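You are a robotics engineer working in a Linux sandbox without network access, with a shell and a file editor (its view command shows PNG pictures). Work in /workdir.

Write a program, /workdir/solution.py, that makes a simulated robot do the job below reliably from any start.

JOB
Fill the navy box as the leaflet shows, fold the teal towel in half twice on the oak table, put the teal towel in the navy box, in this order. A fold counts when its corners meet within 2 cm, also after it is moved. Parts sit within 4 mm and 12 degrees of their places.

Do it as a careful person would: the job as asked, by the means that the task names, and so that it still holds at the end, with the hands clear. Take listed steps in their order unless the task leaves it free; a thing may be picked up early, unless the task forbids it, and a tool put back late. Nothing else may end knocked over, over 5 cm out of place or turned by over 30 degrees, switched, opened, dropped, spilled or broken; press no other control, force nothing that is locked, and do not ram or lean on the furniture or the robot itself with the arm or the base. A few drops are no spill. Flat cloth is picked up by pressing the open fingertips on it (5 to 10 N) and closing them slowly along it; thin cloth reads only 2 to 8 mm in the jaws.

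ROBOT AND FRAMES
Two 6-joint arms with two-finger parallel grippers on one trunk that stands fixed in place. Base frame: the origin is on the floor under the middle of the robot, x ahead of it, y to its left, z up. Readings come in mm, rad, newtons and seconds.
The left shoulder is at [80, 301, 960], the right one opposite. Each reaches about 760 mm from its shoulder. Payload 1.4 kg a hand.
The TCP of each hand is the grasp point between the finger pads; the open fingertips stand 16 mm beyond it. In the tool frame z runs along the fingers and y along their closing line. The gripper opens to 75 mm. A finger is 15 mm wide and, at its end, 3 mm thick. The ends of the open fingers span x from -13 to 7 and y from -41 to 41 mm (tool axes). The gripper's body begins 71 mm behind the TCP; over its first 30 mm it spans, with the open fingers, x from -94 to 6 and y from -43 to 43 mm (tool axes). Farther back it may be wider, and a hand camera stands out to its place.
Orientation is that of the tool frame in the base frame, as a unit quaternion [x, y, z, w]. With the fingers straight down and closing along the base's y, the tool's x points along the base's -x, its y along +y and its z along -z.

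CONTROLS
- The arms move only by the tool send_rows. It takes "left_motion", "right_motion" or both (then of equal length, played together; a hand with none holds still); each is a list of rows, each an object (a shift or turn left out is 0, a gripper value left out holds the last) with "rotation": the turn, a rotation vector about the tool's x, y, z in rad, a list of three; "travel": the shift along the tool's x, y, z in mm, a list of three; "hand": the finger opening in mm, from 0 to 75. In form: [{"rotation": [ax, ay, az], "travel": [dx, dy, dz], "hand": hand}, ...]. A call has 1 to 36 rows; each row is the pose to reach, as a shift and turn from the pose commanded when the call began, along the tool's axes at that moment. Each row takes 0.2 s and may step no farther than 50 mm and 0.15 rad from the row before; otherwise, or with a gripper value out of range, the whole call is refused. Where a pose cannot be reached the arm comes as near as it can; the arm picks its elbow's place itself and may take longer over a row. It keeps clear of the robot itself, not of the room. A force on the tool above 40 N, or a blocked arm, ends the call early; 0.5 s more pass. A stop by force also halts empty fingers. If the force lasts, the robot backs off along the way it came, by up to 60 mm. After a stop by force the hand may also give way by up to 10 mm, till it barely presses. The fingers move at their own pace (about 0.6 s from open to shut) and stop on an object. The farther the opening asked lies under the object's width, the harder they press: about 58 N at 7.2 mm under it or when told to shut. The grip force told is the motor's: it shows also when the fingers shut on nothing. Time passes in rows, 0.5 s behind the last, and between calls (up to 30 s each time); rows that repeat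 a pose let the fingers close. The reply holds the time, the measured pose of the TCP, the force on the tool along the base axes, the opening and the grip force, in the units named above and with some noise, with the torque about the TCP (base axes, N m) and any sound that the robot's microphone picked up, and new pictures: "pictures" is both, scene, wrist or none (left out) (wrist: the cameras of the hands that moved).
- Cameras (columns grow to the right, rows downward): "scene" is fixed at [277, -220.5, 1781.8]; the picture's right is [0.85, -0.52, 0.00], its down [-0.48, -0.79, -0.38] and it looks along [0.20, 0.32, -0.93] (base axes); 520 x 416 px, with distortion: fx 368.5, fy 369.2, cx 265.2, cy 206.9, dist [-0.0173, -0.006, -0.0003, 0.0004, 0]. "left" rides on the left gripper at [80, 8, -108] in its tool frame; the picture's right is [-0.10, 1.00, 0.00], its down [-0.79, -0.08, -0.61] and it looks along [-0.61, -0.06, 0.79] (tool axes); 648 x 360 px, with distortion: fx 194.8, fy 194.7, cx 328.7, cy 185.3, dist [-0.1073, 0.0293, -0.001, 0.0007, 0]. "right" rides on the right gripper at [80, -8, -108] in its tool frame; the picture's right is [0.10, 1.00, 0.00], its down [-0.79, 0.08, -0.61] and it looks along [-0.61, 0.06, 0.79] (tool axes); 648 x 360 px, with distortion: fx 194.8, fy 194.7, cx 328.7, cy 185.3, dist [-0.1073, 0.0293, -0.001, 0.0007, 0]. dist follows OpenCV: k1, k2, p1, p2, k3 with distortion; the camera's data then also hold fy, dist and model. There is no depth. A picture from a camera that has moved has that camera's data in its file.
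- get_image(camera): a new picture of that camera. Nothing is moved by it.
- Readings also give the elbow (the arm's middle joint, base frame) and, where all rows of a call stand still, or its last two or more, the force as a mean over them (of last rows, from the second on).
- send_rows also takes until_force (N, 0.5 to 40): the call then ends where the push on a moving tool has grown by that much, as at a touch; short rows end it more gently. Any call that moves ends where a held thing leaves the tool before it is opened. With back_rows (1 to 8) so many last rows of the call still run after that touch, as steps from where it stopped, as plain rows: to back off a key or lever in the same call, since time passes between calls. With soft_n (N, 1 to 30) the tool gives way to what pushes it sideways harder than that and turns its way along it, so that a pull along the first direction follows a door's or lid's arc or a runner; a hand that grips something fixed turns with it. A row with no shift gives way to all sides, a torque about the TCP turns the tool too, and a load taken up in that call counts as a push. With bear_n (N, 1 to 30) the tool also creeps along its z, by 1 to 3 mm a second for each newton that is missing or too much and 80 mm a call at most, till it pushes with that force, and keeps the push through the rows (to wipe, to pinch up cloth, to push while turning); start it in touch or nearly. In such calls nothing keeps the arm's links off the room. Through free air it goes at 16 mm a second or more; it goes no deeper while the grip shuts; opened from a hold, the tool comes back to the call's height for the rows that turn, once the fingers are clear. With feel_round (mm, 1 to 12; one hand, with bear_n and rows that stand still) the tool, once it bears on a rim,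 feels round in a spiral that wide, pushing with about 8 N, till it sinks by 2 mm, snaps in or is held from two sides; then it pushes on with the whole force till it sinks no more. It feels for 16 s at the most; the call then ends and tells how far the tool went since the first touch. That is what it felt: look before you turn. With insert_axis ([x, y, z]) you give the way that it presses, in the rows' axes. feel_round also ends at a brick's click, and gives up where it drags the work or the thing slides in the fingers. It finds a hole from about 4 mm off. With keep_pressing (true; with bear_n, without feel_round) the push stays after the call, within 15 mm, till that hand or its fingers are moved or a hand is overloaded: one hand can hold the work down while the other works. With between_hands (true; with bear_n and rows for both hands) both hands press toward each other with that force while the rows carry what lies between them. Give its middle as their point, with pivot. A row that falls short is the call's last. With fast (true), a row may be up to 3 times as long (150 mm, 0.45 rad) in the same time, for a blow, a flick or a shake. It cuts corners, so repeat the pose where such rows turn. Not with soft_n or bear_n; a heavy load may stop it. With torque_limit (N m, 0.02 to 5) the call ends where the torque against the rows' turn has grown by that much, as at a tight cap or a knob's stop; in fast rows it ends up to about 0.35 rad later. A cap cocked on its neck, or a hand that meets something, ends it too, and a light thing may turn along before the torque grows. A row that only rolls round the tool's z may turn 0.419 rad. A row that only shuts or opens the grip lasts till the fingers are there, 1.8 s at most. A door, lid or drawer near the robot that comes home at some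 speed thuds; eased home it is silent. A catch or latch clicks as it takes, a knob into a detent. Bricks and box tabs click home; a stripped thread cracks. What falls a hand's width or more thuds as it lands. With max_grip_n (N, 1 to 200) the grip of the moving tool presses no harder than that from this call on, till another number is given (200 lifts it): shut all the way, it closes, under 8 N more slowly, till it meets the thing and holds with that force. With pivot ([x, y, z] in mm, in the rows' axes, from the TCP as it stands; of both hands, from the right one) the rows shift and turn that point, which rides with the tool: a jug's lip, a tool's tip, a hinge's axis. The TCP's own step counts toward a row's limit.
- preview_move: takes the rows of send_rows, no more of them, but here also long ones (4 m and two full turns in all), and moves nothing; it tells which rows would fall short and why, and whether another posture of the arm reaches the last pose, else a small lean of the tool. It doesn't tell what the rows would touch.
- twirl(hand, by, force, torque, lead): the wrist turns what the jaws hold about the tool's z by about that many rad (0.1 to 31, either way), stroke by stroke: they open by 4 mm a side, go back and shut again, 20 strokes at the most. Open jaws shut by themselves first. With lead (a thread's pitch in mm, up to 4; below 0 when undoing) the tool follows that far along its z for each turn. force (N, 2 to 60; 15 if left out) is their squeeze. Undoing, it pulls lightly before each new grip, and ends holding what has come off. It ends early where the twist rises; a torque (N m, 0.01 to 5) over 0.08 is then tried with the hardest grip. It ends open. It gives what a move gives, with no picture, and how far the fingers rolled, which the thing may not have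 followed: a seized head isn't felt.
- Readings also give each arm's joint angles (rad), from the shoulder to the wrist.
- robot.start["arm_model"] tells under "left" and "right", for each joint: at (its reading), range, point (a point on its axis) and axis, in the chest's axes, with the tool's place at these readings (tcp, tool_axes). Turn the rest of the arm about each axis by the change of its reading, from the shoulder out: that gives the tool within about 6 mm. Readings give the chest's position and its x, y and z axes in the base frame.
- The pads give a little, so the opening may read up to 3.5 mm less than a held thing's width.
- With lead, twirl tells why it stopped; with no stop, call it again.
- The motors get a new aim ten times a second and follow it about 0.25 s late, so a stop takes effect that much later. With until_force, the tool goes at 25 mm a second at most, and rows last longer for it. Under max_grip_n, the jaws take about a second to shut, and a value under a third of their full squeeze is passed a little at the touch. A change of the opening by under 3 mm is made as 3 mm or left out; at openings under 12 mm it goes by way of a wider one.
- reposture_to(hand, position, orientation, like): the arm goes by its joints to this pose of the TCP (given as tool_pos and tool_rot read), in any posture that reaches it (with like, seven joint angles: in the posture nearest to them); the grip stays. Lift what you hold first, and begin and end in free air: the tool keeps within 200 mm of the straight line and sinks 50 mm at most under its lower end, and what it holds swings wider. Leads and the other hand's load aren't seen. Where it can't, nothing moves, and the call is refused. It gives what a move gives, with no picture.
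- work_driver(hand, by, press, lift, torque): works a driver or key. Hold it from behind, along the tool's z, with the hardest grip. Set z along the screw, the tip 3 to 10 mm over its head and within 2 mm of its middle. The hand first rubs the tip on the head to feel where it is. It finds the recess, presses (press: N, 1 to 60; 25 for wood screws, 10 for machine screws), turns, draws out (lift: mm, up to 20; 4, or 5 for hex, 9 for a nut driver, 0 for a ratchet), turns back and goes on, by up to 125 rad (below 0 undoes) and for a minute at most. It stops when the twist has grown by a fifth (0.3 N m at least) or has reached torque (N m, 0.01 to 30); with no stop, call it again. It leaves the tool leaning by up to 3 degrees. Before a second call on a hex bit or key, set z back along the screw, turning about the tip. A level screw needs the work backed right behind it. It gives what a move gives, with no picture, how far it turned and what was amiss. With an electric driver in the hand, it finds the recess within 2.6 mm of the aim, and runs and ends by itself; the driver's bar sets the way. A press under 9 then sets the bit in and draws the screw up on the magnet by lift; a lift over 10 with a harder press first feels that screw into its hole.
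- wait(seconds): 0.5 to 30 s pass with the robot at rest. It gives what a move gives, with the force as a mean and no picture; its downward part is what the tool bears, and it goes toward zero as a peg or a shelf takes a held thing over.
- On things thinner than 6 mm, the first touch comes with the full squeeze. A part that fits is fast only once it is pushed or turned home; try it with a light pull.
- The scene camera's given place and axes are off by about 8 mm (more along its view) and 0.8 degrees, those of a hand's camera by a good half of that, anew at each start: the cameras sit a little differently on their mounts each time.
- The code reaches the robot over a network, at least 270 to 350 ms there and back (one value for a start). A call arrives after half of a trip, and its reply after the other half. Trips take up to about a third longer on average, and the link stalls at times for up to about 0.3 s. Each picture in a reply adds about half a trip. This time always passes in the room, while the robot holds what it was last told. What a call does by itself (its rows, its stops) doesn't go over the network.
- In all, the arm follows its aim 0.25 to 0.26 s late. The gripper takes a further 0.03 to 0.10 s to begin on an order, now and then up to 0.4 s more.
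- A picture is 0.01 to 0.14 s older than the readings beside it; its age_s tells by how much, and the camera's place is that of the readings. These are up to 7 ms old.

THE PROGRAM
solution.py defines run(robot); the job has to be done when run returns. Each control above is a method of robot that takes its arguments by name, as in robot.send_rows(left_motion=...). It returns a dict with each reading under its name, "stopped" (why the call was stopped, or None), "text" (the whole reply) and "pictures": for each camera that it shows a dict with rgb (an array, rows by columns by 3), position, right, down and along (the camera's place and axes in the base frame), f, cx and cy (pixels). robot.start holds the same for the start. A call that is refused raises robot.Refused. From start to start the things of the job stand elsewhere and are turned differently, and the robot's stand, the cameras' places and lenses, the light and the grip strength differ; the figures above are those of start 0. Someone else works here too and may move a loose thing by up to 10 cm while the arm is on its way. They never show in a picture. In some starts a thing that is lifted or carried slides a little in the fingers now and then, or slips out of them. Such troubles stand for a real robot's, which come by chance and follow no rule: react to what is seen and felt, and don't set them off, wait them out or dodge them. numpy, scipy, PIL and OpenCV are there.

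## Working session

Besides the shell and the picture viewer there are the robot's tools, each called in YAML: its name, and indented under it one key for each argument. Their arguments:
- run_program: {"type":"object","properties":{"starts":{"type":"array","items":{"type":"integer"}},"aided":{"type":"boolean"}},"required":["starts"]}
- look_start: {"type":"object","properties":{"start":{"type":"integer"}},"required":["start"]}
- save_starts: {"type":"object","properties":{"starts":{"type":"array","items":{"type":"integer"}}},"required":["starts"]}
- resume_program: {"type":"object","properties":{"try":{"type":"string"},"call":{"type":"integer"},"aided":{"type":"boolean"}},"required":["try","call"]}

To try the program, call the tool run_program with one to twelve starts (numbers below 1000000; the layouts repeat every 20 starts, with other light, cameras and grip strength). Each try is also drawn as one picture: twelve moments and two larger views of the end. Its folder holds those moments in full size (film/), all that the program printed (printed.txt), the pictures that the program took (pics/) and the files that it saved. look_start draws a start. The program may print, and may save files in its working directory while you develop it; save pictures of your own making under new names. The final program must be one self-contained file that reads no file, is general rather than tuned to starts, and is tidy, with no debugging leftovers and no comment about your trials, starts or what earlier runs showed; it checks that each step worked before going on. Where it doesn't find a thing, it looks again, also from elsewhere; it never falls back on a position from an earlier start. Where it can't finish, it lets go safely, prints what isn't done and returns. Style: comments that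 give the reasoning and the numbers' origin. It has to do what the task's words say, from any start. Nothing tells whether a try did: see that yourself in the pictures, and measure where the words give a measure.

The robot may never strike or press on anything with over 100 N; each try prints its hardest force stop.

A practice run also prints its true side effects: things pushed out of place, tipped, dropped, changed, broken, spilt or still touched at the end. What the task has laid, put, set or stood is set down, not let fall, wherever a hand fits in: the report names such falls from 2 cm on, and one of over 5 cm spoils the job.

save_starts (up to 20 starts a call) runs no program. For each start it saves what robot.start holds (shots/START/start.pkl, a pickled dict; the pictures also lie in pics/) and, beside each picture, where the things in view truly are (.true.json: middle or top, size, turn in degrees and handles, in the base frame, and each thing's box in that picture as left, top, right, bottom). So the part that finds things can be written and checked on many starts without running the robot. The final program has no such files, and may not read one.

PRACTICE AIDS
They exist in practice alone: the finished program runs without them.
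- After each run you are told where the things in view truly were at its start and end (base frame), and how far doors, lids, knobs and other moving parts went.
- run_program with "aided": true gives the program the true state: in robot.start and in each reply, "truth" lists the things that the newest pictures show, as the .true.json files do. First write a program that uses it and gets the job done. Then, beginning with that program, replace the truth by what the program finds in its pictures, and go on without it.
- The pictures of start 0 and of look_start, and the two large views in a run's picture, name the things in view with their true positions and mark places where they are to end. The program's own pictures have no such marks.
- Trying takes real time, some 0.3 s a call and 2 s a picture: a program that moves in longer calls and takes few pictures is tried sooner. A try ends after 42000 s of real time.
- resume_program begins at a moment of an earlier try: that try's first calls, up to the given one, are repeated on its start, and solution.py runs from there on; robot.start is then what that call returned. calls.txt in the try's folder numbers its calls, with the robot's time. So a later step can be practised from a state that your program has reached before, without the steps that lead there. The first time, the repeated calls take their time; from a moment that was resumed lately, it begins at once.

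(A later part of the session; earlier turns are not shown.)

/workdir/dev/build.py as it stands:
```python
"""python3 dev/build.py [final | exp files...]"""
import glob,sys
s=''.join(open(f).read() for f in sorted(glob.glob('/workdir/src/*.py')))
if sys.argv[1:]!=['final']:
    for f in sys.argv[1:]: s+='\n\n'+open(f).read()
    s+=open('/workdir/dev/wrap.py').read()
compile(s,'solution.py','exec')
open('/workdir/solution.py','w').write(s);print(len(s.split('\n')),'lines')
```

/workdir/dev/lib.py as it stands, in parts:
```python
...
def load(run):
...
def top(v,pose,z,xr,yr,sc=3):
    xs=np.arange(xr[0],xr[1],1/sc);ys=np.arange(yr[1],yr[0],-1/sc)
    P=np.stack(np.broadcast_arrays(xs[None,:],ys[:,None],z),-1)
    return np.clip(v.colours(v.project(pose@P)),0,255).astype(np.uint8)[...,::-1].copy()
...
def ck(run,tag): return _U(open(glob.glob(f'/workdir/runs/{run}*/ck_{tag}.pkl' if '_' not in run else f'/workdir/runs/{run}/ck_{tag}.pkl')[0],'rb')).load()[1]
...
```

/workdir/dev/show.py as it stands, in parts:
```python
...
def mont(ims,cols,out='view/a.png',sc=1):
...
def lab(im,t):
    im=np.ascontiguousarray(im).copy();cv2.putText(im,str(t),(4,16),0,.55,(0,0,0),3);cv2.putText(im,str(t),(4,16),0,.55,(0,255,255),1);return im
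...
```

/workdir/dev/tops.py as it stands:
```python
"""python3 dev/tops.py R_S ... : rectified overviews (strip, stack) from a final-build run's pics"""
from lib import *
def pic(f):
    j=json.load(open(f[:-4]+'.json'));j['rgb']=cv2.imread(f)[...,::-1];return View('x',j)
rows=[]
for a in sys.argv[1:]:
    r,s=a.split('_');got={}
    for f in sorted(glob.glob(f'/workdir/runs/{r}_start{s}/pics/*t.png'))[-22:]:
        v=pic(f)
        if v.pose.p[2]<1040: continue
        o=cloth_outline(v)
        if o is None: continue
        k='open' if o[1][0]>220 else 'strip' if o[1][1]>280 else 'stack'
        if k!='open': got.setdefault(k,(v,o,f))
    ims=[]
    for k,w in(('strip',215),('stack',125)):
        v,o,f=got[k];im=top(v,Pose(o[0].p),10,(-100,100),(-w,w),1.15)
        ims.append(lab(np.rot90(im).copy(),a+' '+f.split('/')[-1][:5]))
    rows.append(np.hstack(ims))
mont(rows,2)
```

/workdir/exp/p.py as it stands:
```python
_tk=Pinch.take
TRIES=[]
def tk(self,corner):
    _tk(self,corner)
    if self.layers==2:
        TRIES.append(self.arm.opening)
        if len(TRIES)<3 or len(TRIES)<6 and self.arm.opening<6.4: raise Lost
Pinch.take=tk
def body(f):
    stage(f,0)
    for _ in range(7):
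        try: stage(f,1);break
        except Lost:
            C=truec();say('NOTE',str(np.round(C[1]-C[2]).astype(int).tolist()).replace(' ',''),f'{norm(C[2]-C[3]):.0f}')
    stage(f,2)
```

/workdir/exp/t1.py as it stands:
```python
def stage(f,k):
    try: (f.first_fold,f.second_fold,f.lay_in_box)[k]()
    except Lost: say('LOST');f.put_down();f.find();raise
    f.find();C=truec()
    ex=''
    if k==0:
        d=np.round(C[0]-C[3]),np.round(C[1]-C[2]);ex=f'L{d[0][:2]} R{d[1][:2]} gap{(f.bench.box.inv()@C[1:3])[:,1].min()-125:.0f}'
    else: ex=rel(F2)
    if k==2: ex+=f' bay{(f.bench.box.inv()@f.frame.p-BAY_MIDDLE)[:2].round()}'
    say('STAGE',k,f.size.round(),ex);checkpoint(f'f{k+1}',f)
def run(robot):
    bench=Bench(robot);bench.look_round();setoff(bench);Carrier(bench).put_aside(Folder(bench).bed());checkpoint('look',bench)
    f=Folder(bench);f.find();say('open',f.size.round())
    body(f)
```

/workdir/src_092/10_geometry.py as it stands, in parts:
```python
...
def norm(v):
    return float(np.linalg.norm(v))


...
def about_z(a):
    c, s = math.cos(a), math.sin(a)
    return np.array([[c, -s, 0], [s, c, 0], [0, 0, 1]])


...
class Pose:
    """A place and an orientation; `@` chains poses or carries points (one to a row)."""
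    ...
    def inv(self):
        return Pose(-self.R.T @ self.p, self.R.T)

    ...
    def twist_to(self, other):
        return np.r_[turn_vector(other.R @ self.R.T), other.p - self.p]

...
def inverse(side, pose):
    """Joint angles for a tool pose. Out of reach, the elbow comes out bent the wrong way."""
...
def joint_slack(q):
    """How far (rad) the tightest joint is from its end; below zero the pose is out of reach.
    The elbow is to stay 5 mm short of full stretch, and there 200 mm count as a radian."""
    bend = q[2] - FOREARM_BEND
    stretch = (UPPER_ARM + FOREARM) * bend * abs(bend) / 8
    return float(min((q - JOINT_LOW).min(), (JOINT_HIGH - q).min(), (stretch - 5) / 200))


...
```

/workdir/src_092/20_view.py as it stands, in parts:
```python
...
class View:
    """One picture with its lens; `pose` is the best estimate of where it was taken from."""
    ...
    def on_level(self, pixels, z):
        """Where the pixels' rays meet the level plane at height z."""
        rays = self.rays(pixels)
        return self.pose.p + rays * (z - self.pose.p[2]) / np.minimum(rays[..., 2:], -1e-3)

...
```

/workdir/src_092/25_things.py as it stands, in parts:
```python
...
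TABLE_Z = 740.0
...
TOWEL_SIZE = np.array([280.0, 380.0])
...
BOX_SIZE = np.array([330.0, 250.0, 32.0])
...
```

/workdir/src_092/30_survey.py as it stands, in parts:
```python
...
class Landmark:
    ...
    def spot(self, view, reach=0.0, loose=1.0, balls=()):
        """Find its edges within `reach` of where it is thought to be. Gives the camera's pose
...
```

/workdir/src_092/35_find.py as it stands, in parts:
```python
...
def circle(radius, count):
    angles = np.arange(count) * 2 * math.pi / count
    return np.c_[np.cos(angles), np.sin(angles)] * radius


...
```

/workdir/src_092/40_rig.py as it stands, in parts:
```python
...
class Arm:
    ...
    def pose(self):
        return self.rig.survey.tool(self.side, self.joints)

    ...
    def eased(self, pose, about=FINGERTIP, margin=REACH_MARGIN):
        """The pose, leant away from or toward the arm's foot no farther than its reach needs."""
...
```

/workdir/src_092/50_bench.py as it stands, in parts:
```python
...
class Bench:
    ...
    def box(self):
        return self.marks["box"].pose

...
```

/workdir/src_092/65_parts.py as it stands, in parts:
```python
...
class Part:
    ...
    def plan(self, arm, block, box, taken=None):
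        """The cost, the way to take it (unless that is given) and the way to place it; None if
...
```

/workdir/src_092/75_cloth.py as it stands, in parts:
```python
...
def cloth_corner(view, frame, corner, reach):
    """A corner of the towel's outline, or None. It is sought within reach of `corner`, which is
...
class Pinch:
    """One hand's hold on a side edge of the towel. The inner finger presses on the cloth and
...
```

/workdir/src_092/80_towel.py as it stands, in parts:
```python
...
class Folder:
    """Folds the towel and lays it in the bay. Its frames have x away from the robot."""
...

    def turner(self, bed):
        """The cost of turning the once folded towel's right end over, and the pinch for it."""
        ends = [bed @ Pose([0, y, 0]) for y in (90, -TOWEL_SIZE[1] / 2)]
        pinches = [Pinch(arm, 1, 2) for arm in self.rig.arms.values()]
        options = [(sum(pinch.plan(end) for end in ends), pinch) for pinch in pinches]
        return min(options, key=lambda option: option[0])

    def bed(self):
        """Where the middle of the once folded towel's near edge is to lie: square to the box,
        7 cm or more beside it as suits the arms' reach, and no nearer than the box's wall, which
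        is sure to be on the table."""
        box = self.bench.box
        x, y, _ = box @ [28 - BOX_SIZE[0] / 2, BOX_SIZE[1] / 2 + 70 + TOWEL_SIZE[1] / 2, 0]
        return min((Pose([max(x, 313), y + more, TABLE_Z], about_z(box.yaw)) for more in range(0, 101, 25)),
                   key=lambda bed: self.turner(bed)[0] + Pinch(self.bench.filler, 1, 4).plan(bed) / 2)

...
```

View /workdir/view/a.png

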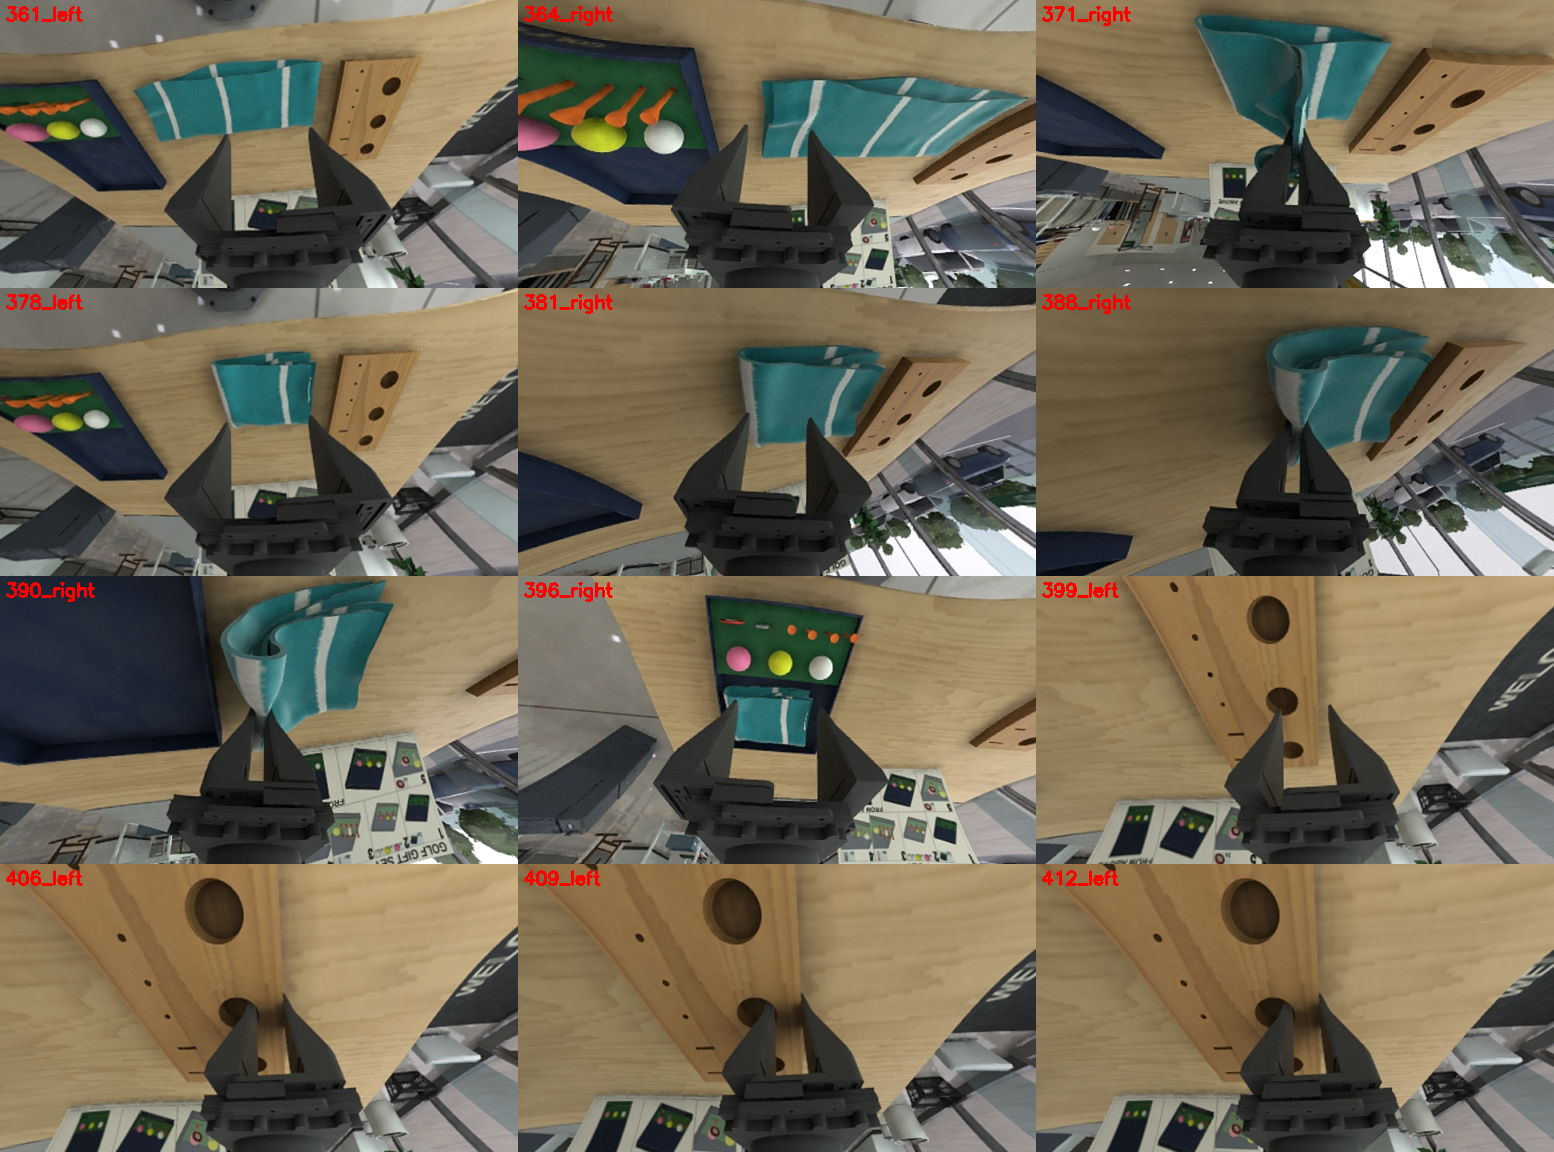

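```bash
cd /workdir && cat dev/show.py | head -20; ls -lt view | head -4
```

```text
import pickle,cv2,numpy as np,sys
def mont(ims,cols,out='view/a.png',sc=1):
    ims=[cv2.resize(i,None,fx=sc,fy=sc,interpolation=cv2.INTER_CUBIC) if sc!=1 else i for i in ims]
    H=max(i.shape[0] for i in ims);W=max(i.shape[1] for i in ims)
    rows=(len(ims)+cols-1)//cols
    o=np.zeros((rows*H,cols*W,3),np.uint8)
    for k,i in enumerate(ims):
        if i.ndim==2: i=np.dstack([i]*3)
        o[k//cols*H:k//cols*H+i.shape[0],k%cols*W:k%cols*W+i.shape[1]]=i
    cv2.imwrite(out,o)
def lab(im,t):
    im=np.ascontiguousarray(im).copy();cv2.putText(im,str(t),(4,16),0,.55,(0,0,0),3);cv2.putText(im,str(t),(4,16),0,.55,(0,255,255),1);return im
def scat(sets,xr,yr,W=330,H=240,title=''):
    im=np.full((H,W,3),255,np.uint8)
    X=lambda x:int((x-xr[0])/(xr[1]-xr[0])*(W-1));Y=lambda y:int((yr[1]-y)/(yr[1]-yr[0])*(H-1))
    for x in np.arange(np.ceil(xr[0]/xr[2])*xr[2],xr[1],xr[2]): cv2.line(im,(X(x),0),(X(x),H),(120,)*3 if abs(x)<1e-9 else (220,)*3)
    for y in np.arange(np.ceil(yr[0]/yr[2])*yr[2],yr[1],yr[2]): cv2.line(im,(0,Y(y)),(W,Y(y)),(120,)*3 if abs(y)<1e-9 else (220,)*3)
    for (xs,ys),c in zip(sets,[(255,0,0),(0,0,255),(0,160,0),(0,0,0),(200,0,200),(0,150,200)]*5):
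        for x,y in zip(xs,ys): cv2.circle(im,(X(x),Y(y)),2,c,-1)
    cv2.putText(im,title,(4,14),0,.45,(0,0,0));cv2.rectangle(im,(0,0),(W-1,H-1),(0,0,0))
total 9804
-rw-r--r-- 1 agent agent 2427564 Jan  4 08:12 a.png
-rw-r--r-- 1 agent agent  921018 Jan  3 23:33 b.png
-rw-r--r-- 1 agent agent  643387 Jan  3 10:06 m18.png
```

```bash
cd /workdir && python3 dev/tops.py 093_318 092_305 092_306 092_310 092_308 093_312 093_317 092_303
```

```text
(no output)
```

View /workdir/view/a.png

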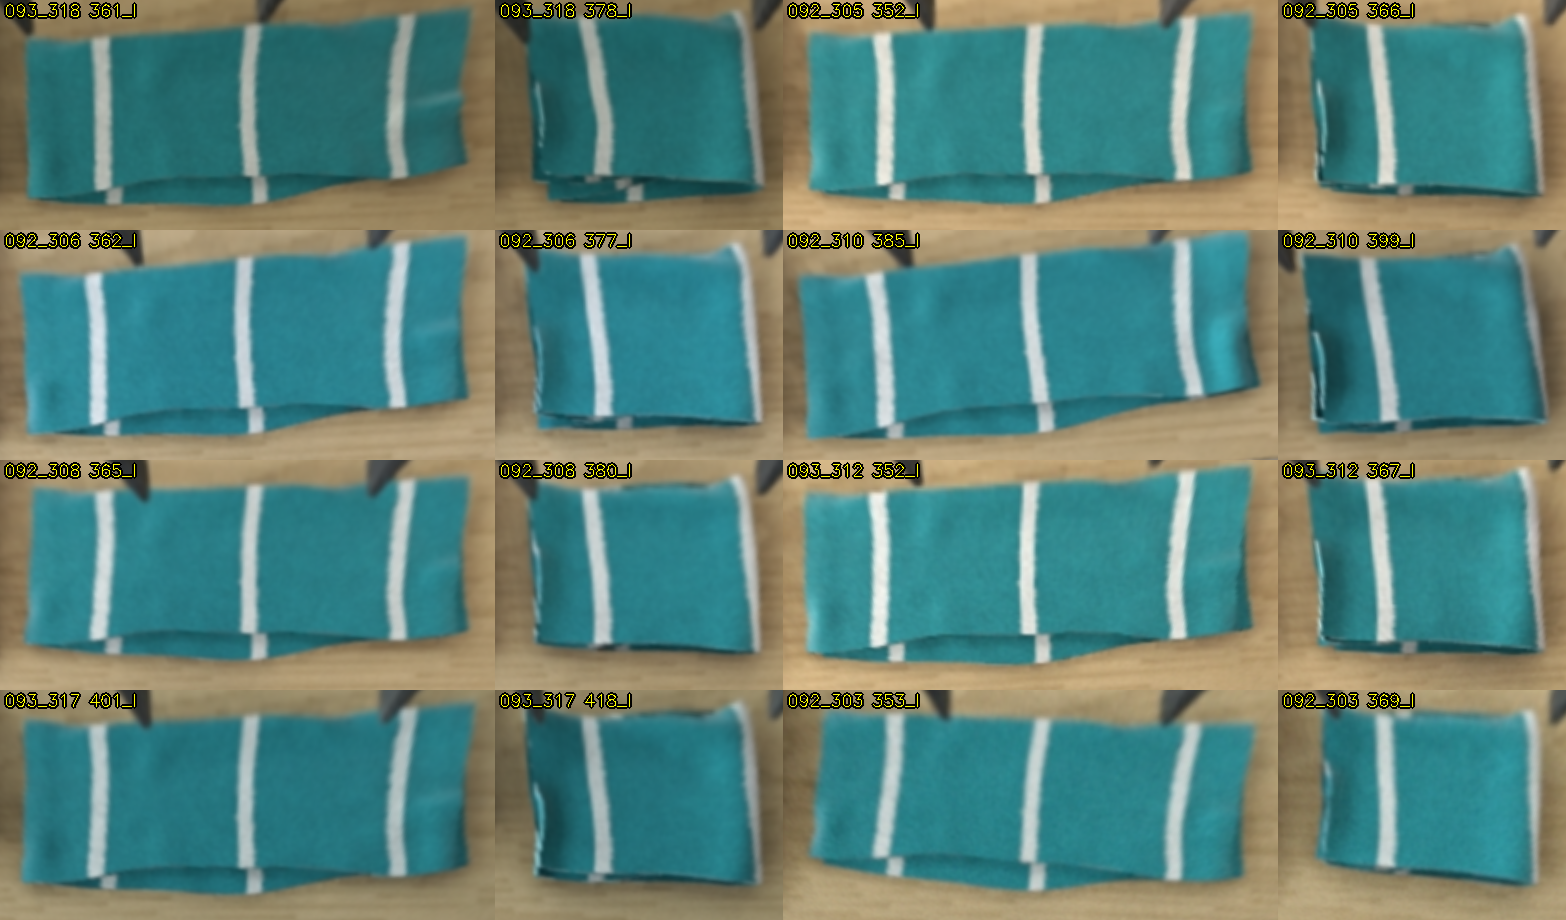

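```bash
cd /workdir && cat > dev/t318.py <<'E'
from lib import *
def pic(f,side):
    j=json.load(open(f[:-4]+'.json'));j['rgb']=cv2.imread(f)[...,::-1];return View(side,j)
ims=[]
for n,px,sign in(('364_right',(306,102),-1),('371_right',(441,52),1)):
    v=pic(f'/workdir/runs/093_start318/pics/{n}.png','right')
    c=v.on_level(np.array(px,float),TABLE_Z+6);corner=np.array([-70,190*sign,6.])
    res=[]
    for yaw in(-.05,0,.05,.1):
      for dx,dy in((0,0),(12,0),(-12,0),(0,12),(0,-12),(-20,10)):
        R=about_z(yaw);fr=Pose(c-R@corner+[dx,dy,0],R)
        s=cloth_corner(v,fr,corner,30);res.append(None if s is None else tuple(int(x) for x in np.round((s-c)[:2])))
      print(n,yaw,res[-6:])
    im=top(v,Pose(c),0,(-50,110),(-110,110),3);cv2.circle(im,(150,330),3,(0,0,255),-1)
    ims.append(lab(np.rot90(im).copy(),n))
mont(ims,2)
E
python3 dev/t318.py; cat dev/land.py; cat exp/trace.py exp/full.py
```

```text
364_right -0.05 [(-1, 0), (-1, 0), (-1, 0), (-1, 0), (-1, 0), (-1, 0)]
364_right 0 [(-1, 0), (-1, 0), (-1, 0), (-1, 0), (-1, 0), (-1, 0)]
364_right 0.05 [(-1, 0), (-1, -1), (-1, 0), (-1, 0), (-1, -1), (-1, 0)]
364_right 0.1 [(-1, 0), (-1, 0), (-1, -1), (-1, -1), (-1, -1), (-1, 0)]
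371_right -0.05 [(-4, 2), (-4, 3), (-4, 3), (-3, 3), (-4, 3), (-4, 3)]
371_right 0 [(-4, 2), (-4, 2), (-4, 2), (-4, 2), (-4, 2), (-4, 2)]
371_right 0.05 [(-4, 3), (2, 1), (-4, 3), (-4, 3), (-4, 3), (-5, 3)]
371_right 0.1 [(-4, 3), (-4, 3), (-4, 3), (-4, 3), (-4, 3), (-4, 2)]
"""flip landing budget in x"""
from lib import *
import re
R=[]
for d in sorted(sum((glob.glob(f'/workdir/runs/{r}_*') for r in sys.argv[1:]),[])):
    run=d.split('/')[-1];T=open(d+'/out.txt').read()
    m=list(re.finditer(r'\[(\d+) \d+\]  take (.) 2 inset \[ ?(\d+)\. +(\d+)\.\] tip \[ ?(\d+)\. +(\d+).*op (\S+) F \S+ (\S+)/',T))
    if not m: continue
    m=m[-1];n0=int(m[1]);ins=int(m[3]);tipx=int(m[5]);lean=float(m[8])
    top=[int(v) for v in re.search(r'STAGE 1.*3rd\[(-?\d+),(-?\d+)\] top\[(-?\d+),(-?\d+)',T).groups()]
    f=ck(run,'f1' if glob.glob(d+'/ck_f1*') else 't1');S=f.bench.rig.survey;OFF=f.bench.OFF;L=load(run)
    def at(x):
        v=S.place(mk(x[3],'left'));return v,np.array([t for t in x[3]['truth'] if t['name']=='teal towel'][0]['own_corners'])+OFF
    ims=[x for x in L if x[1]=='get_image' and 'left' in x[3]['pictures']]
    v0,C0=at([x for x in ims if x[0]<n0][-1]);v,C=at([x for x in ims if x[0]>n0][0]);v2,C2=at([x for x in ims if x[0]>n0][1])
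    s0=cloth_corner(v0,f.frame,np.r_[f.size*[-.5,-.5],6],30);s=cloth_corner(v,f.frame,np.r_[-70,190,6.],30)
    if s is None or s0 is None: print(run,'none');continue
    tip=v.tool@[6,4,16];X=f.frame.R[:,0]
    row=[lean,(s0-C0[2])@X,(C0[1]-C0[2])@X,tipx-ins,(C[2]-tip)@X+ins,(s-C[3])@X,(C[0]-C[3])@X,(C2[3]-C[3])@X,np.degrees(f.frame.yaw),8.5+(s-C[3]+C[2]-tip)@X+ins,top[2]]
    R.append(row);print(run.ljust(13),' '.join(f'{x:6.1f}' for x in row))
R=np.array(R);print('lean s0err 3rd-top tip-ins held miderr 2nd-bot botmove yaw pred top');print(R.mean(0));print(R.std(0));print(np.corrcoef(R.T)[-1])
print('resid',(R[:,-1]-R[:,-2]).mean(),(R[:,-1]-R[:,-2]).std());np.save('/tmp/R.npy',R)
import functools as _ft
def _brief(x):
    if isinstance(x,Pose): return f'P{np.round(x.p,1)}y{math.degrees(x.yaw):.1f}'
    if isinstance(x,Arm): return x.side
    if isinstance(x,Part): return x.name
    if isinstance(x,View): return 'v'
    if isinstance(x,(tuple,list)): return '('+','.join(map(_brief,x))+')'
    if isinstance(x,dict): return '{'+','.join(f'{k}:{_brief(v)}' for k,v in x.items())+'}'
    if isinstance(x,np.ndarray): return str(np.round(x,1).tolist())
    if isinstance(x,float): return f'{x:.2f}'
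    return 'f' if callable(x) else str(x)[:30]
def trace(cls,*names,extra=None):
    for name in names:
        def mk(f,name):
            def g(self,*a,**k):
                r=f(self,*a,**k);say(cls.__name__+'.'+name,_brief(a),'->',_brief(r),extra(self,a,r) if extra else '');return r
            return g
        setattr(cls,name,mk(getattr(cls,name),name))
def near_truth(name,p):
    ts=_REC.seen.get(name) if hasattr(_REC,'seen') else None
    if not ts: return ''
    t=min(ts,key=lambda t:norm(np.array(t['centre'])-p));return f"T{t['centre']}t{t['tilt']}z{t['foot_top_z']}"
_N={'box':'navy box','block':'wooden stock block'}
trace(Bench,'search','calibrate')
0 and trace(Bench,'watch',extra=lambda s,a,r:near_truth(_N[a[1]],np.zeros(3)))
trace(Survey,'sight_fingers')
trace(Balls,'pick','put')
trace(Balls,'look_again',extra=lambda s,a,r:near_truth(a[1]+' gift ball',np.zeros(3)))
trace(Parts,'take','insert',extra=lambda s,a,r:f'w{s.arm.opening}')
_peck=Parts.peck
def _pk(s,entry,tip):
    m=getattr(s,'miss',None);s.miss=None;r=_peck(s,entry,tip);say('   lastmiss',_brief(m),'tip',_brief(tip),r,'at',_brief(s.arm.pose@tip-entry@tip),'F',s.arm.force);return r
Parts.peck=_pk
trace(Carrier,'station','carry','in_hand',extra=lambda s,a,r:near_truth(_N['block'],np.zeros(3))+f' droop{np.round(s.arm.droop[3:])} z{s.arm.pose.p[2]:.0f}')
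trace(Arm,'anchor');trace(Arm,'approach',extra=lambda s,a,r:f'{_brief(s.pose.p-a[0].p)} {s.force} droop{_brief(s.droop[3:])}')
_th=tee_head
def tee_head(v,near,reach):
    r=_th(v,near,reach);say('   head',_brief(None if r is None else r-near));return r
_steps=steps
def steps(bench,carrier):
    def wrap(w,s):
        def g():
            try: s()
            except Trouble as e: say('NOTE',w,e);raise
            if w=='look round' and _REC.truth: setoff(bench)
            tag={'look round':'look','bring the block within reach':'block','box the white ball':'balls','box ball marker':'parts','clear the towel':'filled'}.get(w)
            if tag: checkpoint(tag,(bench,carrier))
        return w,g
    return [wrap(*x) for x in _steps(bench,carrier)]
_find=Folder.find
def find(f):
    _find(f);C=truec();k=getattr(f,'k',0);f.k=k+1;ex=''
    if C is not None:
        if f.size[1]>300: ex=f'L{np.round(C[0]-C[3])[:2]} R{np.round(C[1]-C[2])[:2]} gap{(f.bench.box.inv()@C[1:3])[:,1].min()-125:.0f}' if f.size[0]<200 else ''
        else: ex=rel(F2)+(f' bay{(f.bench.box.inv()@f.frame.p-BAY_MIDDLE)[:2].round()}' if f.boxed() else '')
    say('NOTE towel',f.size.round(),ex);checkpoint(f't{k}',f)
Folder.find=find
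_pd=Folder.put_down
def pd(f):
    if f.pinches: say('NOTE put_down',[p.arm.opening for p in f.pinches])
    _pd(f)
Folder.put_down=pd
```

View /workdir/view/a.png

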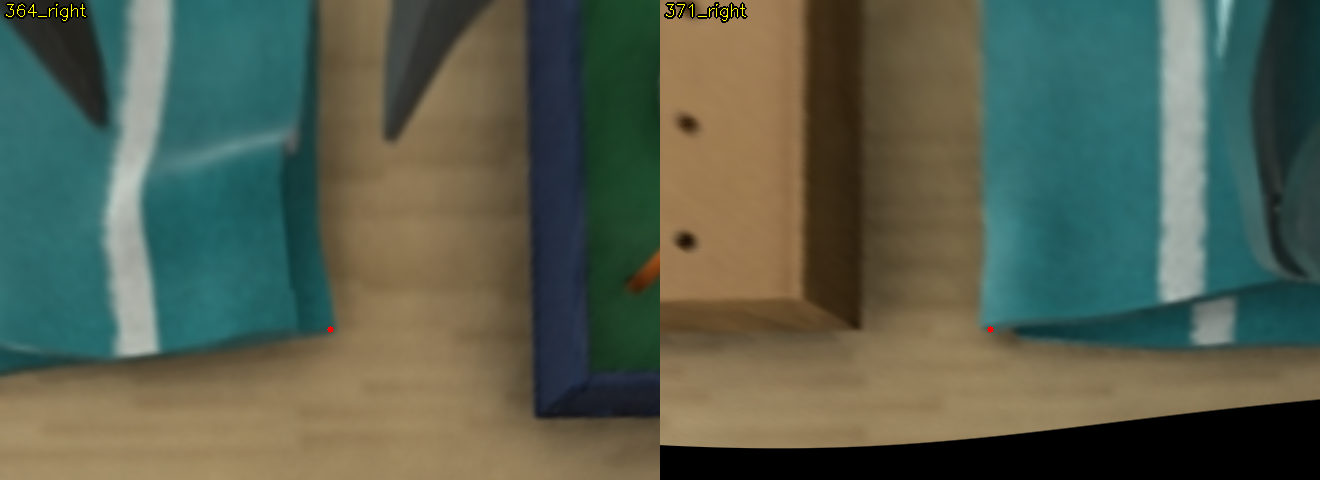

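```bash
cd /workdir && for s in 092_start305 092_start306 092_start310 092_start307 093_start318 092_start303; do echo $s $(ls runs/$s/pics | grep png | sed 's/.png//' | tail -16 | tr '\n' ' '); done; for d in runs/085_* runs/088_* runs/089_* runs/090_*; do if grep -q "take r 2" $d/out.txt; then echo $d; grep -E "take r [24]|NOTE towel|STAGE" $d/out.txt | cut -c1-150; fi; done; cat exp/t0.py exp/t2.py dev/t.sh
```

```text
092_start305 346_right 352_left 354_left 361_left 366_left 369_right 377_right 379_right 384_right 388_left 395_left 398_left 400_left 402_left 405_left 410_left
092_start306 355_right 362_left 364_left 371_left 377_left 380_right 385_right 387_right 393_right 396_left 403_left 405_left 407_left 410_left 412_left 418_left
092_start310 378_right 385_left 387_left 393_left 399_left 402_right 408_right 410_right 416_right 419_left 426_left 428_left 430_left 432_left 435_left 441_left
092_start307 285_right 292_right 294_right 300_right 306_right 308_right 313_right 315_right 321_right 324_left 330_left 333_left 335_left 337_left 340_left 345_left
093_start318 355_right 361_left 364_right 371_right 378_left 381_right 388_right 390_right 396_right 399_left 406_left 409_left 412_left 414_left 416_left 422_left
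092_start303 346_right 353_left 355_left 363_left 369_left 374_right 381_right 383_right 389_right 392_left 398_left 400_left 402_left 404_left 407_left 413_left
runs/089_start207
[229 464] NOTE towel [284. 386.] 
[262 534] NOTE towel [148. 382.] L[-1. 10.] R[-9. 16.] gap74
[268 552]  take r 2 inset [43. 48.] tip [47. 39.] op 7.2 F 7.0 0.20/0.0
[275 568] NOTE towel [143. 183.] 2nd[-1,9] 3rd[6,8] top[12,5] z[6,20,26] ** 14
[280 579]  take r 4 inset [68. 43.] tip [78. 47.] op 9.9 F 11.0 0.20/0.0
[289 600] NOTE towel [154. 203.] 2nd[-5,9] 3rd[-3,9] top[0,4] z[6,17,23] ** 10 bay[ -5. -10.]
def truec():
    t=_REC.truth.get('teal towel');return None if not t else np.array(t[0]['own_corners'])+OFF
def tc(frame=None):
    C=truec()
    if C is None: return ''
    if frame is not None: C=Pose(frame.p*[1,1,0]+[0,0,740],frame.R).inv()@C
    return str(np.round(C).astype(int).tolist()).replace(' ','')+f" top{_REC.truth['teal towel'][0]['top_z']-740:.0f}"
OFF=np.zeros(3)
def setoff(bench):
    """truth -> survey frame, from box and block"""
    global OFF
    OFF=np.mean([bench.marks[k].pose.p-_REC.truth[n][0]['centre'] for k,n in(('box','navy box'),('block','wooden stock block')) if n in _REC.truth],0)*[1,1,0];bench.OFF=OFF
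def resume(path,robot):
    global OFF
    s=restore('/workdir/runs/'+path+'.pkl');f=s[0] if isinstance(s,tuple) else s;b=getattr(f,'bench',f);b.rig.robot=robot;OFF=getattr(b,'OFF',OFF)
    return s
Arm.push=0.0
def rel(a):
    C=truec();d=np.round(C-C[3]).astype(int);sp=max(norm((C[i]-C[j])[:2]) for i,j in a)
    return f"2nd{d[0,:2].tolist()} 3rd{d[1,:2].tolist()} top{d[2,:2].tolist()} z{np.round(C[:3,2]-C[3,2]).astype(int).tolist()} ** {sp:.0f}".replace(', ',',')
F1=[(0,3),(1,2)];F2=list(itertools.combinations(range(4),2))
_take=Pinch.take
def take(self,corner):
    C=truec();e=np.zeros(3) if C is None else min(C-corner.p,key=lambda v:norm(v[:2]))
    try: _take(self,corner)
    finally: say(' take',self.arm.side[0],self.layers,'inset',self.inset[:2].round(),'tip',(corner.inv()@self.tip)[:2].round(),'op',self.arm.opening,'F',self.arm.force[2].round(),f'{self.lean:.2f}/{self.heading}')
Pinch.take=take
_foot=Folder.foot
def foot(self,guess,reach):
    r=_foot(self,guess,reach);C=truec();fr=r or guess
    say(' foot',None if r is None else (r.p-guess.p)[:2].round(),'' if C is None else np.round(fr.inv()@C[[3,2]])[:,:2].tolist());return r
Folder.foot=foot
cd /workdir && python3 dev/build.py exp/t0.py exp/t2.py exp/t1.py exp/p.py
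```

```bash
cd /workdir && cat > dev/t318.py <<'E'
from lib import *
for r,n in(('093_start318','364_right'),('093_start318','371_right'),('093_start318','381_right'),('092_start305','354_left'),('092_start305','361_left'),('092_start305','369_right'),('092_start306','364_left'),('092_start306','380_right'),('092_start310','387_left'),('092_start310','402_right')):
    j=json.load(open(f'/workdir/runs/{r}/pics/{n}.json'));side=n.split('_')[1];sg=1 if side=='left' else -1
    cam=Pose(j['position'],np.array([j['right'],j['down'],j['along']]).T)
    m=Pose([80,8*sg,-108],Rotation.from_matrix(np.array([[-.1*sg,1,0],[-.79,-.08*sg,-.61],[-.61,-.06*sg,.79]]).T).as_matrix())
    t=cam@m.inv();print(r,n,t.p.round(),'z',t.R[:,2],'y',t.R[:,1],'slack %.2f'%joint_slack(inverse(side,t)))
for run in('089_start205','089_start206','089_start210','090_start218'):
    f=ck(run,'t1');box=f.bench.box;print(run,'box',box.p.round(),'strip',f.frame.p.round(),round(f.frame.yaw,2),'bed',f.bed().p.round())
    x,y,_=box@[28-BOX_SIZE[0]/2,BOX_SIZE[1]/2+70+190,0]
    for more in range(0,101,25):
        bed=Pose([max(x,313),y+more,TABLE_Z],about_z(box.yaw));o=[]
        for arm in f.rig.arms.values():
            p=Pinch(arm,1,2)
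            for yy in(90,-190):
                c=p.plan(bed@Pose([0,yy,0]));o.append(f'{c-3:.2f}({p.lean:.2f}/{p.heading})')
        p=Pinch(f.bench.filler,1,4);c=p.plan(bed)
        print('  ',more,'L',*o[:2],'R',*o[2:],f'stack {c-70/15:.2f}({p.lean:.2f}/{p.heading})')
E
python3 dev/t318.py
```

```text
093_start318 364_right [ 377. -125.  826.] z [ 0.17  0.11 -0.98] y [-0.04  0.99  0.1 ] slack 0.86
093_start318 371_right [384. 142. 857.] z [ 0.42  0.04 -0.91] y [-0.01  1.    0.04] slack 0.04
093_start318 381_right [379.  66. 830.] z [ 0.17  0.31 -0.93] y [-0.02  0.95  0.31] slack 0.45
092_start305 354_left [387. -22. 828.] z [ 0.2   0.09 -0.97] y [-0.05  1.    0.08] slack 0.25
092_start305 361_left [390. 252. 864.] z [ 0.32 -0.25 -0.91] y [-0.05  0.96 -0.28] slack 0.94
092_start305 369_right [373. 173. 836.] z [ 0.33  0.31 -0.89] y [-0.04  0.95  0.31] slack 0.19
092_start306 364_left [387. -21. 829.] z [ 0.21  0.05 -0.98] y [-0.07  1.    0.04] slack 0.28
092_start306 380_right [382. 167. 826.] z [ 0.28  0.31 -0.91] y [0.01 0.94 0.33] slack 0.17
092_start310 387_left [382. -17. 827.] z [ 0.17  0.11 -0.98] y [-0.09  0.99  0.09] slack 0.25
092_start310 402_right [372. 158. 830.] z [ 0.24  0.3  -0.92] y [0.05 0.95 0.32] slack 0.19
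089_start205 box [ 494. -333.  740.] strip [397. 164. 740.] -0.06 bed [359. 153. 740.]
   0 L 0.00(0.20/0.0) 1.20(0.60/-0.2) R 0.25(0.45/0.0) 0.00(0.20/0.0) stack 0.00(0.20/0.0)
   25 L 0.00(0.20/0.0) 0.45(0.65/0.0) R 0.45(0.65/0.0) 0.00(0.20/0.0) stack 0.00(0.20/0.0)
   50 L 0.00(0.20/0.0) 0.35(0.55/0.0) R 2.05(0.65/0.4) 0.00(0.20/0.0) stack 0.00(0.20/0.0)
   75 L 0.00(0.20/0.0) 0.20(0.40/0.0) R inf(-0.60/0.6) 0.00(0.20/0.0) stack 0.10(0.30/0.0)
   100 L 0.00(0.20/0.0) 0.10(0.30/0.0) R inf(-0.60/0.6) 0.00(0.20/0.0) stack 0.20(0.40/0.0)
089_start206 box [ 498. -349.  740.] strip [409. 140. 740.] 0.01 bed [364. 137. 740.]
   0 L 0.00(0.20/0.0) 1.20(0.60/-0.2) R 0.25(0.45/0.0) 0.00(0.20/0.0) stack 0.00(0.20/0.0)
   25 L 0.00(0.20/0.0) 0.45(0.65/0.0) R 0.40(0.60/0.0) 0.00(0.20/0.0) stack 0.00(0.20/0.0)
   50 L 0.00(0.20/0.0) 0.30(0.50/0.0) R 2.05(0.65/0.4) 0.00(0.20/0.0) stack 0.00(0.20/0.0)
   75 L 0.00(0.20/0.0) 0.15(0.35/0.0) R inf(-0.60/0.6) 0.00(0.20/0.0) stack 0.10(0.30/0.0)
   100 L 0.00(0.20/0.0) 0.05(0.25/0.0) R inf(-0.60/0.6) 0.00(0.20/0.0) stack 0.20(0.40/0.0)
089_start210 box [ 497. -333.  740.] strip [413. 160. 740.] 0.03 bed [361. 152. 740.]
   0 L 0.00(0.20/0.0) 1.25(0.65/-0.2) R 0.25(0.45/0.0) 0.00(0.20/0.0) stack 0.00(0.20/0.0)
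   25 L 0.00(0.20/0.0) 1.15(0.55/-0.2) R 0.40(0.60/0.0) 0.00(0.20/0.0) stack 0.00(0.20/0.0)
   50 L 0.00(0.20/0.0) 0.35(0.55/0.0) R 2.05(0.65/0.4) 0.00(0.20/0.0) stack 0.00(0.20/0.0)
   75 L 0.00(0.20/0.0) 0.25(0.45/0.0) R inf(-0.60/0.6) 0.00(0.20/0.0) stack 0.10(0.30/0.0)
   100 L 0.00(0.20/0.0) 0.10(0.30/0.0) R inf(-0.60/0.6) 0.00(0.20/0.0) stack 0.20(0.40/0.0)
090_start218 box [ 500. -339.  740.] strip [414. 152. 740.] 0.02 bed [366. 148. 740.]
   0 L 0.00(0.20/0.0) 1.20(0.60/-0.2) R 0.25(0.45/0.0) 0.00(0.20/0.0) stack 0.00(0.20/0.0)
   25 L 0.00(0.20/0.0) 0.45(0.65/0.0) R 0.45(0.65/0.0) 0.00(0.20/0.0) stack 0.00(0.20/0.0)
   50 L 0.00(0.20/0.0) 0.30(0.50/0.0) R 2.05(0.65/0.4) 0.00(0.20/0.0) stack 0.00(0.20/0.0)
   75 L 0.00(0.20/0.0) 0.20(0.40/0.0) R inf(-0.60/0.6) 0.00(0.20/0.0) stack 0.10(0.30/0.0)
   100 L 0.00(0.20/0.0) 0.05(0.25/0.0) R inf(-0.60/0.6) 0.00(0.20/0.0) stack 0.20(0.40/0.0)
```

```bash
cd /workdir && cat dev/ed.py && python3 - <<'E'
p='src/80_towel.py';s=open(p).read()
a=s.index('    def turner(self, bed):');b=s.index('    def bed(self):')
s=s[:a]+'''    def turner(self, bed):
        """The cost of turning the once folded towel's right end over, and the pinch for it.
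        An arm that must change its lean to reach the left end would twist the flap askew."""
        options = []
        for arm in self.rig.arms.values():
            pinch = Pinch(arm, 1, 2)
            cost = pinch.plan(bed @ Pose([0, -TOWEL_SIZE[1] / 2, 0]))
            landing = pinch.pose(pinch.spot(bed @ Pose([0, TOWEL_SIZE[1] / 2 - 2 * pinch.bite, 0])), self.TRAILING)
            options.append((cost + 3 * norm(landing.twist_to(arm.eased(landing))[:3]), pinch))
        return min(options, key=lambda option: option[0])

'''+s[b:]
open(p,'w').write(s)
E
cat > dev/t318.py <<'E'
from lib import *
def old(self, bed):
    ends = [bed @ Pose([0, y, 0]) for y in (90, -TOWEL_SIZE[1] / 2)]
    pinches = [Pinch(arm, 1, 2) for arm in self.rig.arms.values()]
    options = [(sum(pinch.plan(end) for end in ends), pinch) for pinch in pinches]
    return min(options, key=lambda option: option[0])
new=Folder.turner
for d in sorted(glob.glob('runs/089_*')+glob.glob('runs/090_*')):
    run=d.split('/')[-1];f=ck(run,'t1');o=[]
    for t in(old,new):
        Folder.turner=t;bed=f.bed();c,p=f.turner(bed);c2,p2=f.turner(f.frame@Pose([-70,0,0]))
        o.append(f"more {(f.bench.box.inv()@bed.p)[1]-385:4.0f} {p.arm.side[0]} {c%3:.2f} | strip {p2.arm.side[0]} {c2%3:.2f} {p2.lean:.2f}/{p2.heading}")
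    print(run[-3:],f.bench.box.p[:2].round(),' || '.join(o))
E
python3 dev/t318.py
```

```text
def sub(path,*pairs):
    s=open(path).read()
    for a,b in zip(pairs[::2],pairs[1::2]):
        assert s.count(a)==1,(path,s.count(a),a[:60]);s=s.replace(a,b)
    open(path,'w').write(s)
def between(path,a,b,new):
    s=open(path).read();i=s.index(a);j=s.index(b,i) if b else len(s)
    open(path,'w').write(s[:i]+new+s[j:])
200 [ 558. -285.] more   50 l 0.30 | strip l 0.20 0.40/0.0 || more   50 l 0.30 | strip l 0.20 0.40/0.0
201 [ 504. -233.] more   25 l 0.05 | strip l 0.00 0.20/0.0 || more   25 l 0.05 | strip l 0.00 0.20/0.0
202 [ 398. -291.] more   50 l 0.00 | strip l 0.00 0.20/0.0 || more   50 l 0.00 | strip l 0.00 0.20/0.0
203 [ 499. -283.] more   75 l 0.00 | strip l 0.00 0.20/0.0 || more   75 l 0.00 | strip l 0.00 0.20/0.0
204 [ 405. -237.] more   -0 l 0.00 | strip l 0.00 0.20/0.0 || more   -0 l 0.00 | strip l 0.00 0.20/0.0
205 [ 494. -333.] more  100 l 0.10 | strip l 0.00 0.20/0.0 || more  100 l 0.10 | strip l 0.00 0.20/0.0
206 [ 498. -349.] more  100 l 0.05 | strip l 0.00 0.20/0.0 || more  100 l 0.05 | strip l 0.00 0.20/0.0
207 [ 446. -677.] more    0 r 0.00 | strip r 0.00 0.20/0.0 || more    0 r 0.00 | strip r 0.00 0.20/0.0
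208 [ 452. -287.] more   50 l 0.00 | strip l 0.00 0.20/0.0 || more   50 l 0.00 | strip l 0.00 0.20/0.0
209 [ 448. -242.] more   -0 l 0.00 | strip l 0.00 0.20/0.0 || more   -0 l 0.00 | strip l 0.00 0.20/0.0
210 [ 497. -333.] more  100 l 0.10 | strip l 0.05 0.25/0.0 || more  100 l 0.10 | strip l 0.05 0.25/0.0
211 [ 448. -289.] more   50 l 0.00 | strip l 0.00 0.20/0.0 || more   50 l 0.00 | strip l 0.00 0.20/0.0
212 [ 444. -239.] more    0 l 0.00 | strip l 0.00 0.20/0.0 || more    0 l 0.00 | strip l 0.00 0.20/0.0
213 [ 500. -291.] more   75 l 0.05 | strip l 0.00 0.20/0.0 || more   75 l 0.05 | strip l 0.00 0.20/0.0
214 [ 447. -286.] more   25 l 0.00 | strip l 0.00 0.20/0.0 || more   25 l 0.00 | strip l 0.00 0.20/0.0
215 [ 403. -236.] more    0 l 0.00 | strip l 0.00 0.20/0.0 || more    0 l 0.00 | strip l 0.00 0.20/0.0
216 [ 447. -288.] more   50 l 0.00 | strip l 0.00 0.20/0.0 || more   50 l 0.00 | strip l 0.00 0.20/0.0
217 [ 562. -288.] more   25 l 0.35 | strip l 0.30 0.50/0.0 || more   25 l 0.35 | strip l 0.30 0.50/0.0
218 [ 500. -339.] more  100 l 0.05 | strip l 0.00 0.20/0.0 || more  100 l 0.05 | strip l 0.00 0.20/0.0
219 [ 390. -231.] more    0 l 0.00 | strip l 0.00 0.20/0.0 || more    0 l 0.00 | strip l 0.00 0.20/0.0
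220 [ 546. -284.] more   50 l 0.30 | strip l 0.15 0.35/0.0 || more   50 l 0.30 | strip l 0.15 0.35/0.0
221 [ 495. -230.] more   25 l 0.00 | strip l 0.00 0.20/0.0 || more   25 l 0.00 | strip l 0.00 0.20/0.0
234 [ 446. -284.] more   25 l 0.00 | strip l 0.00 0.20/0.0 || more   25 l 0.00 | strip l 0.00 0.20/0.0
237 [ 543. -288.] more   25 l 0.40 | strip l 0.35 0.55/0.0 || more   25 l 0.40 | strip l 0.35 0.55/0.0
```

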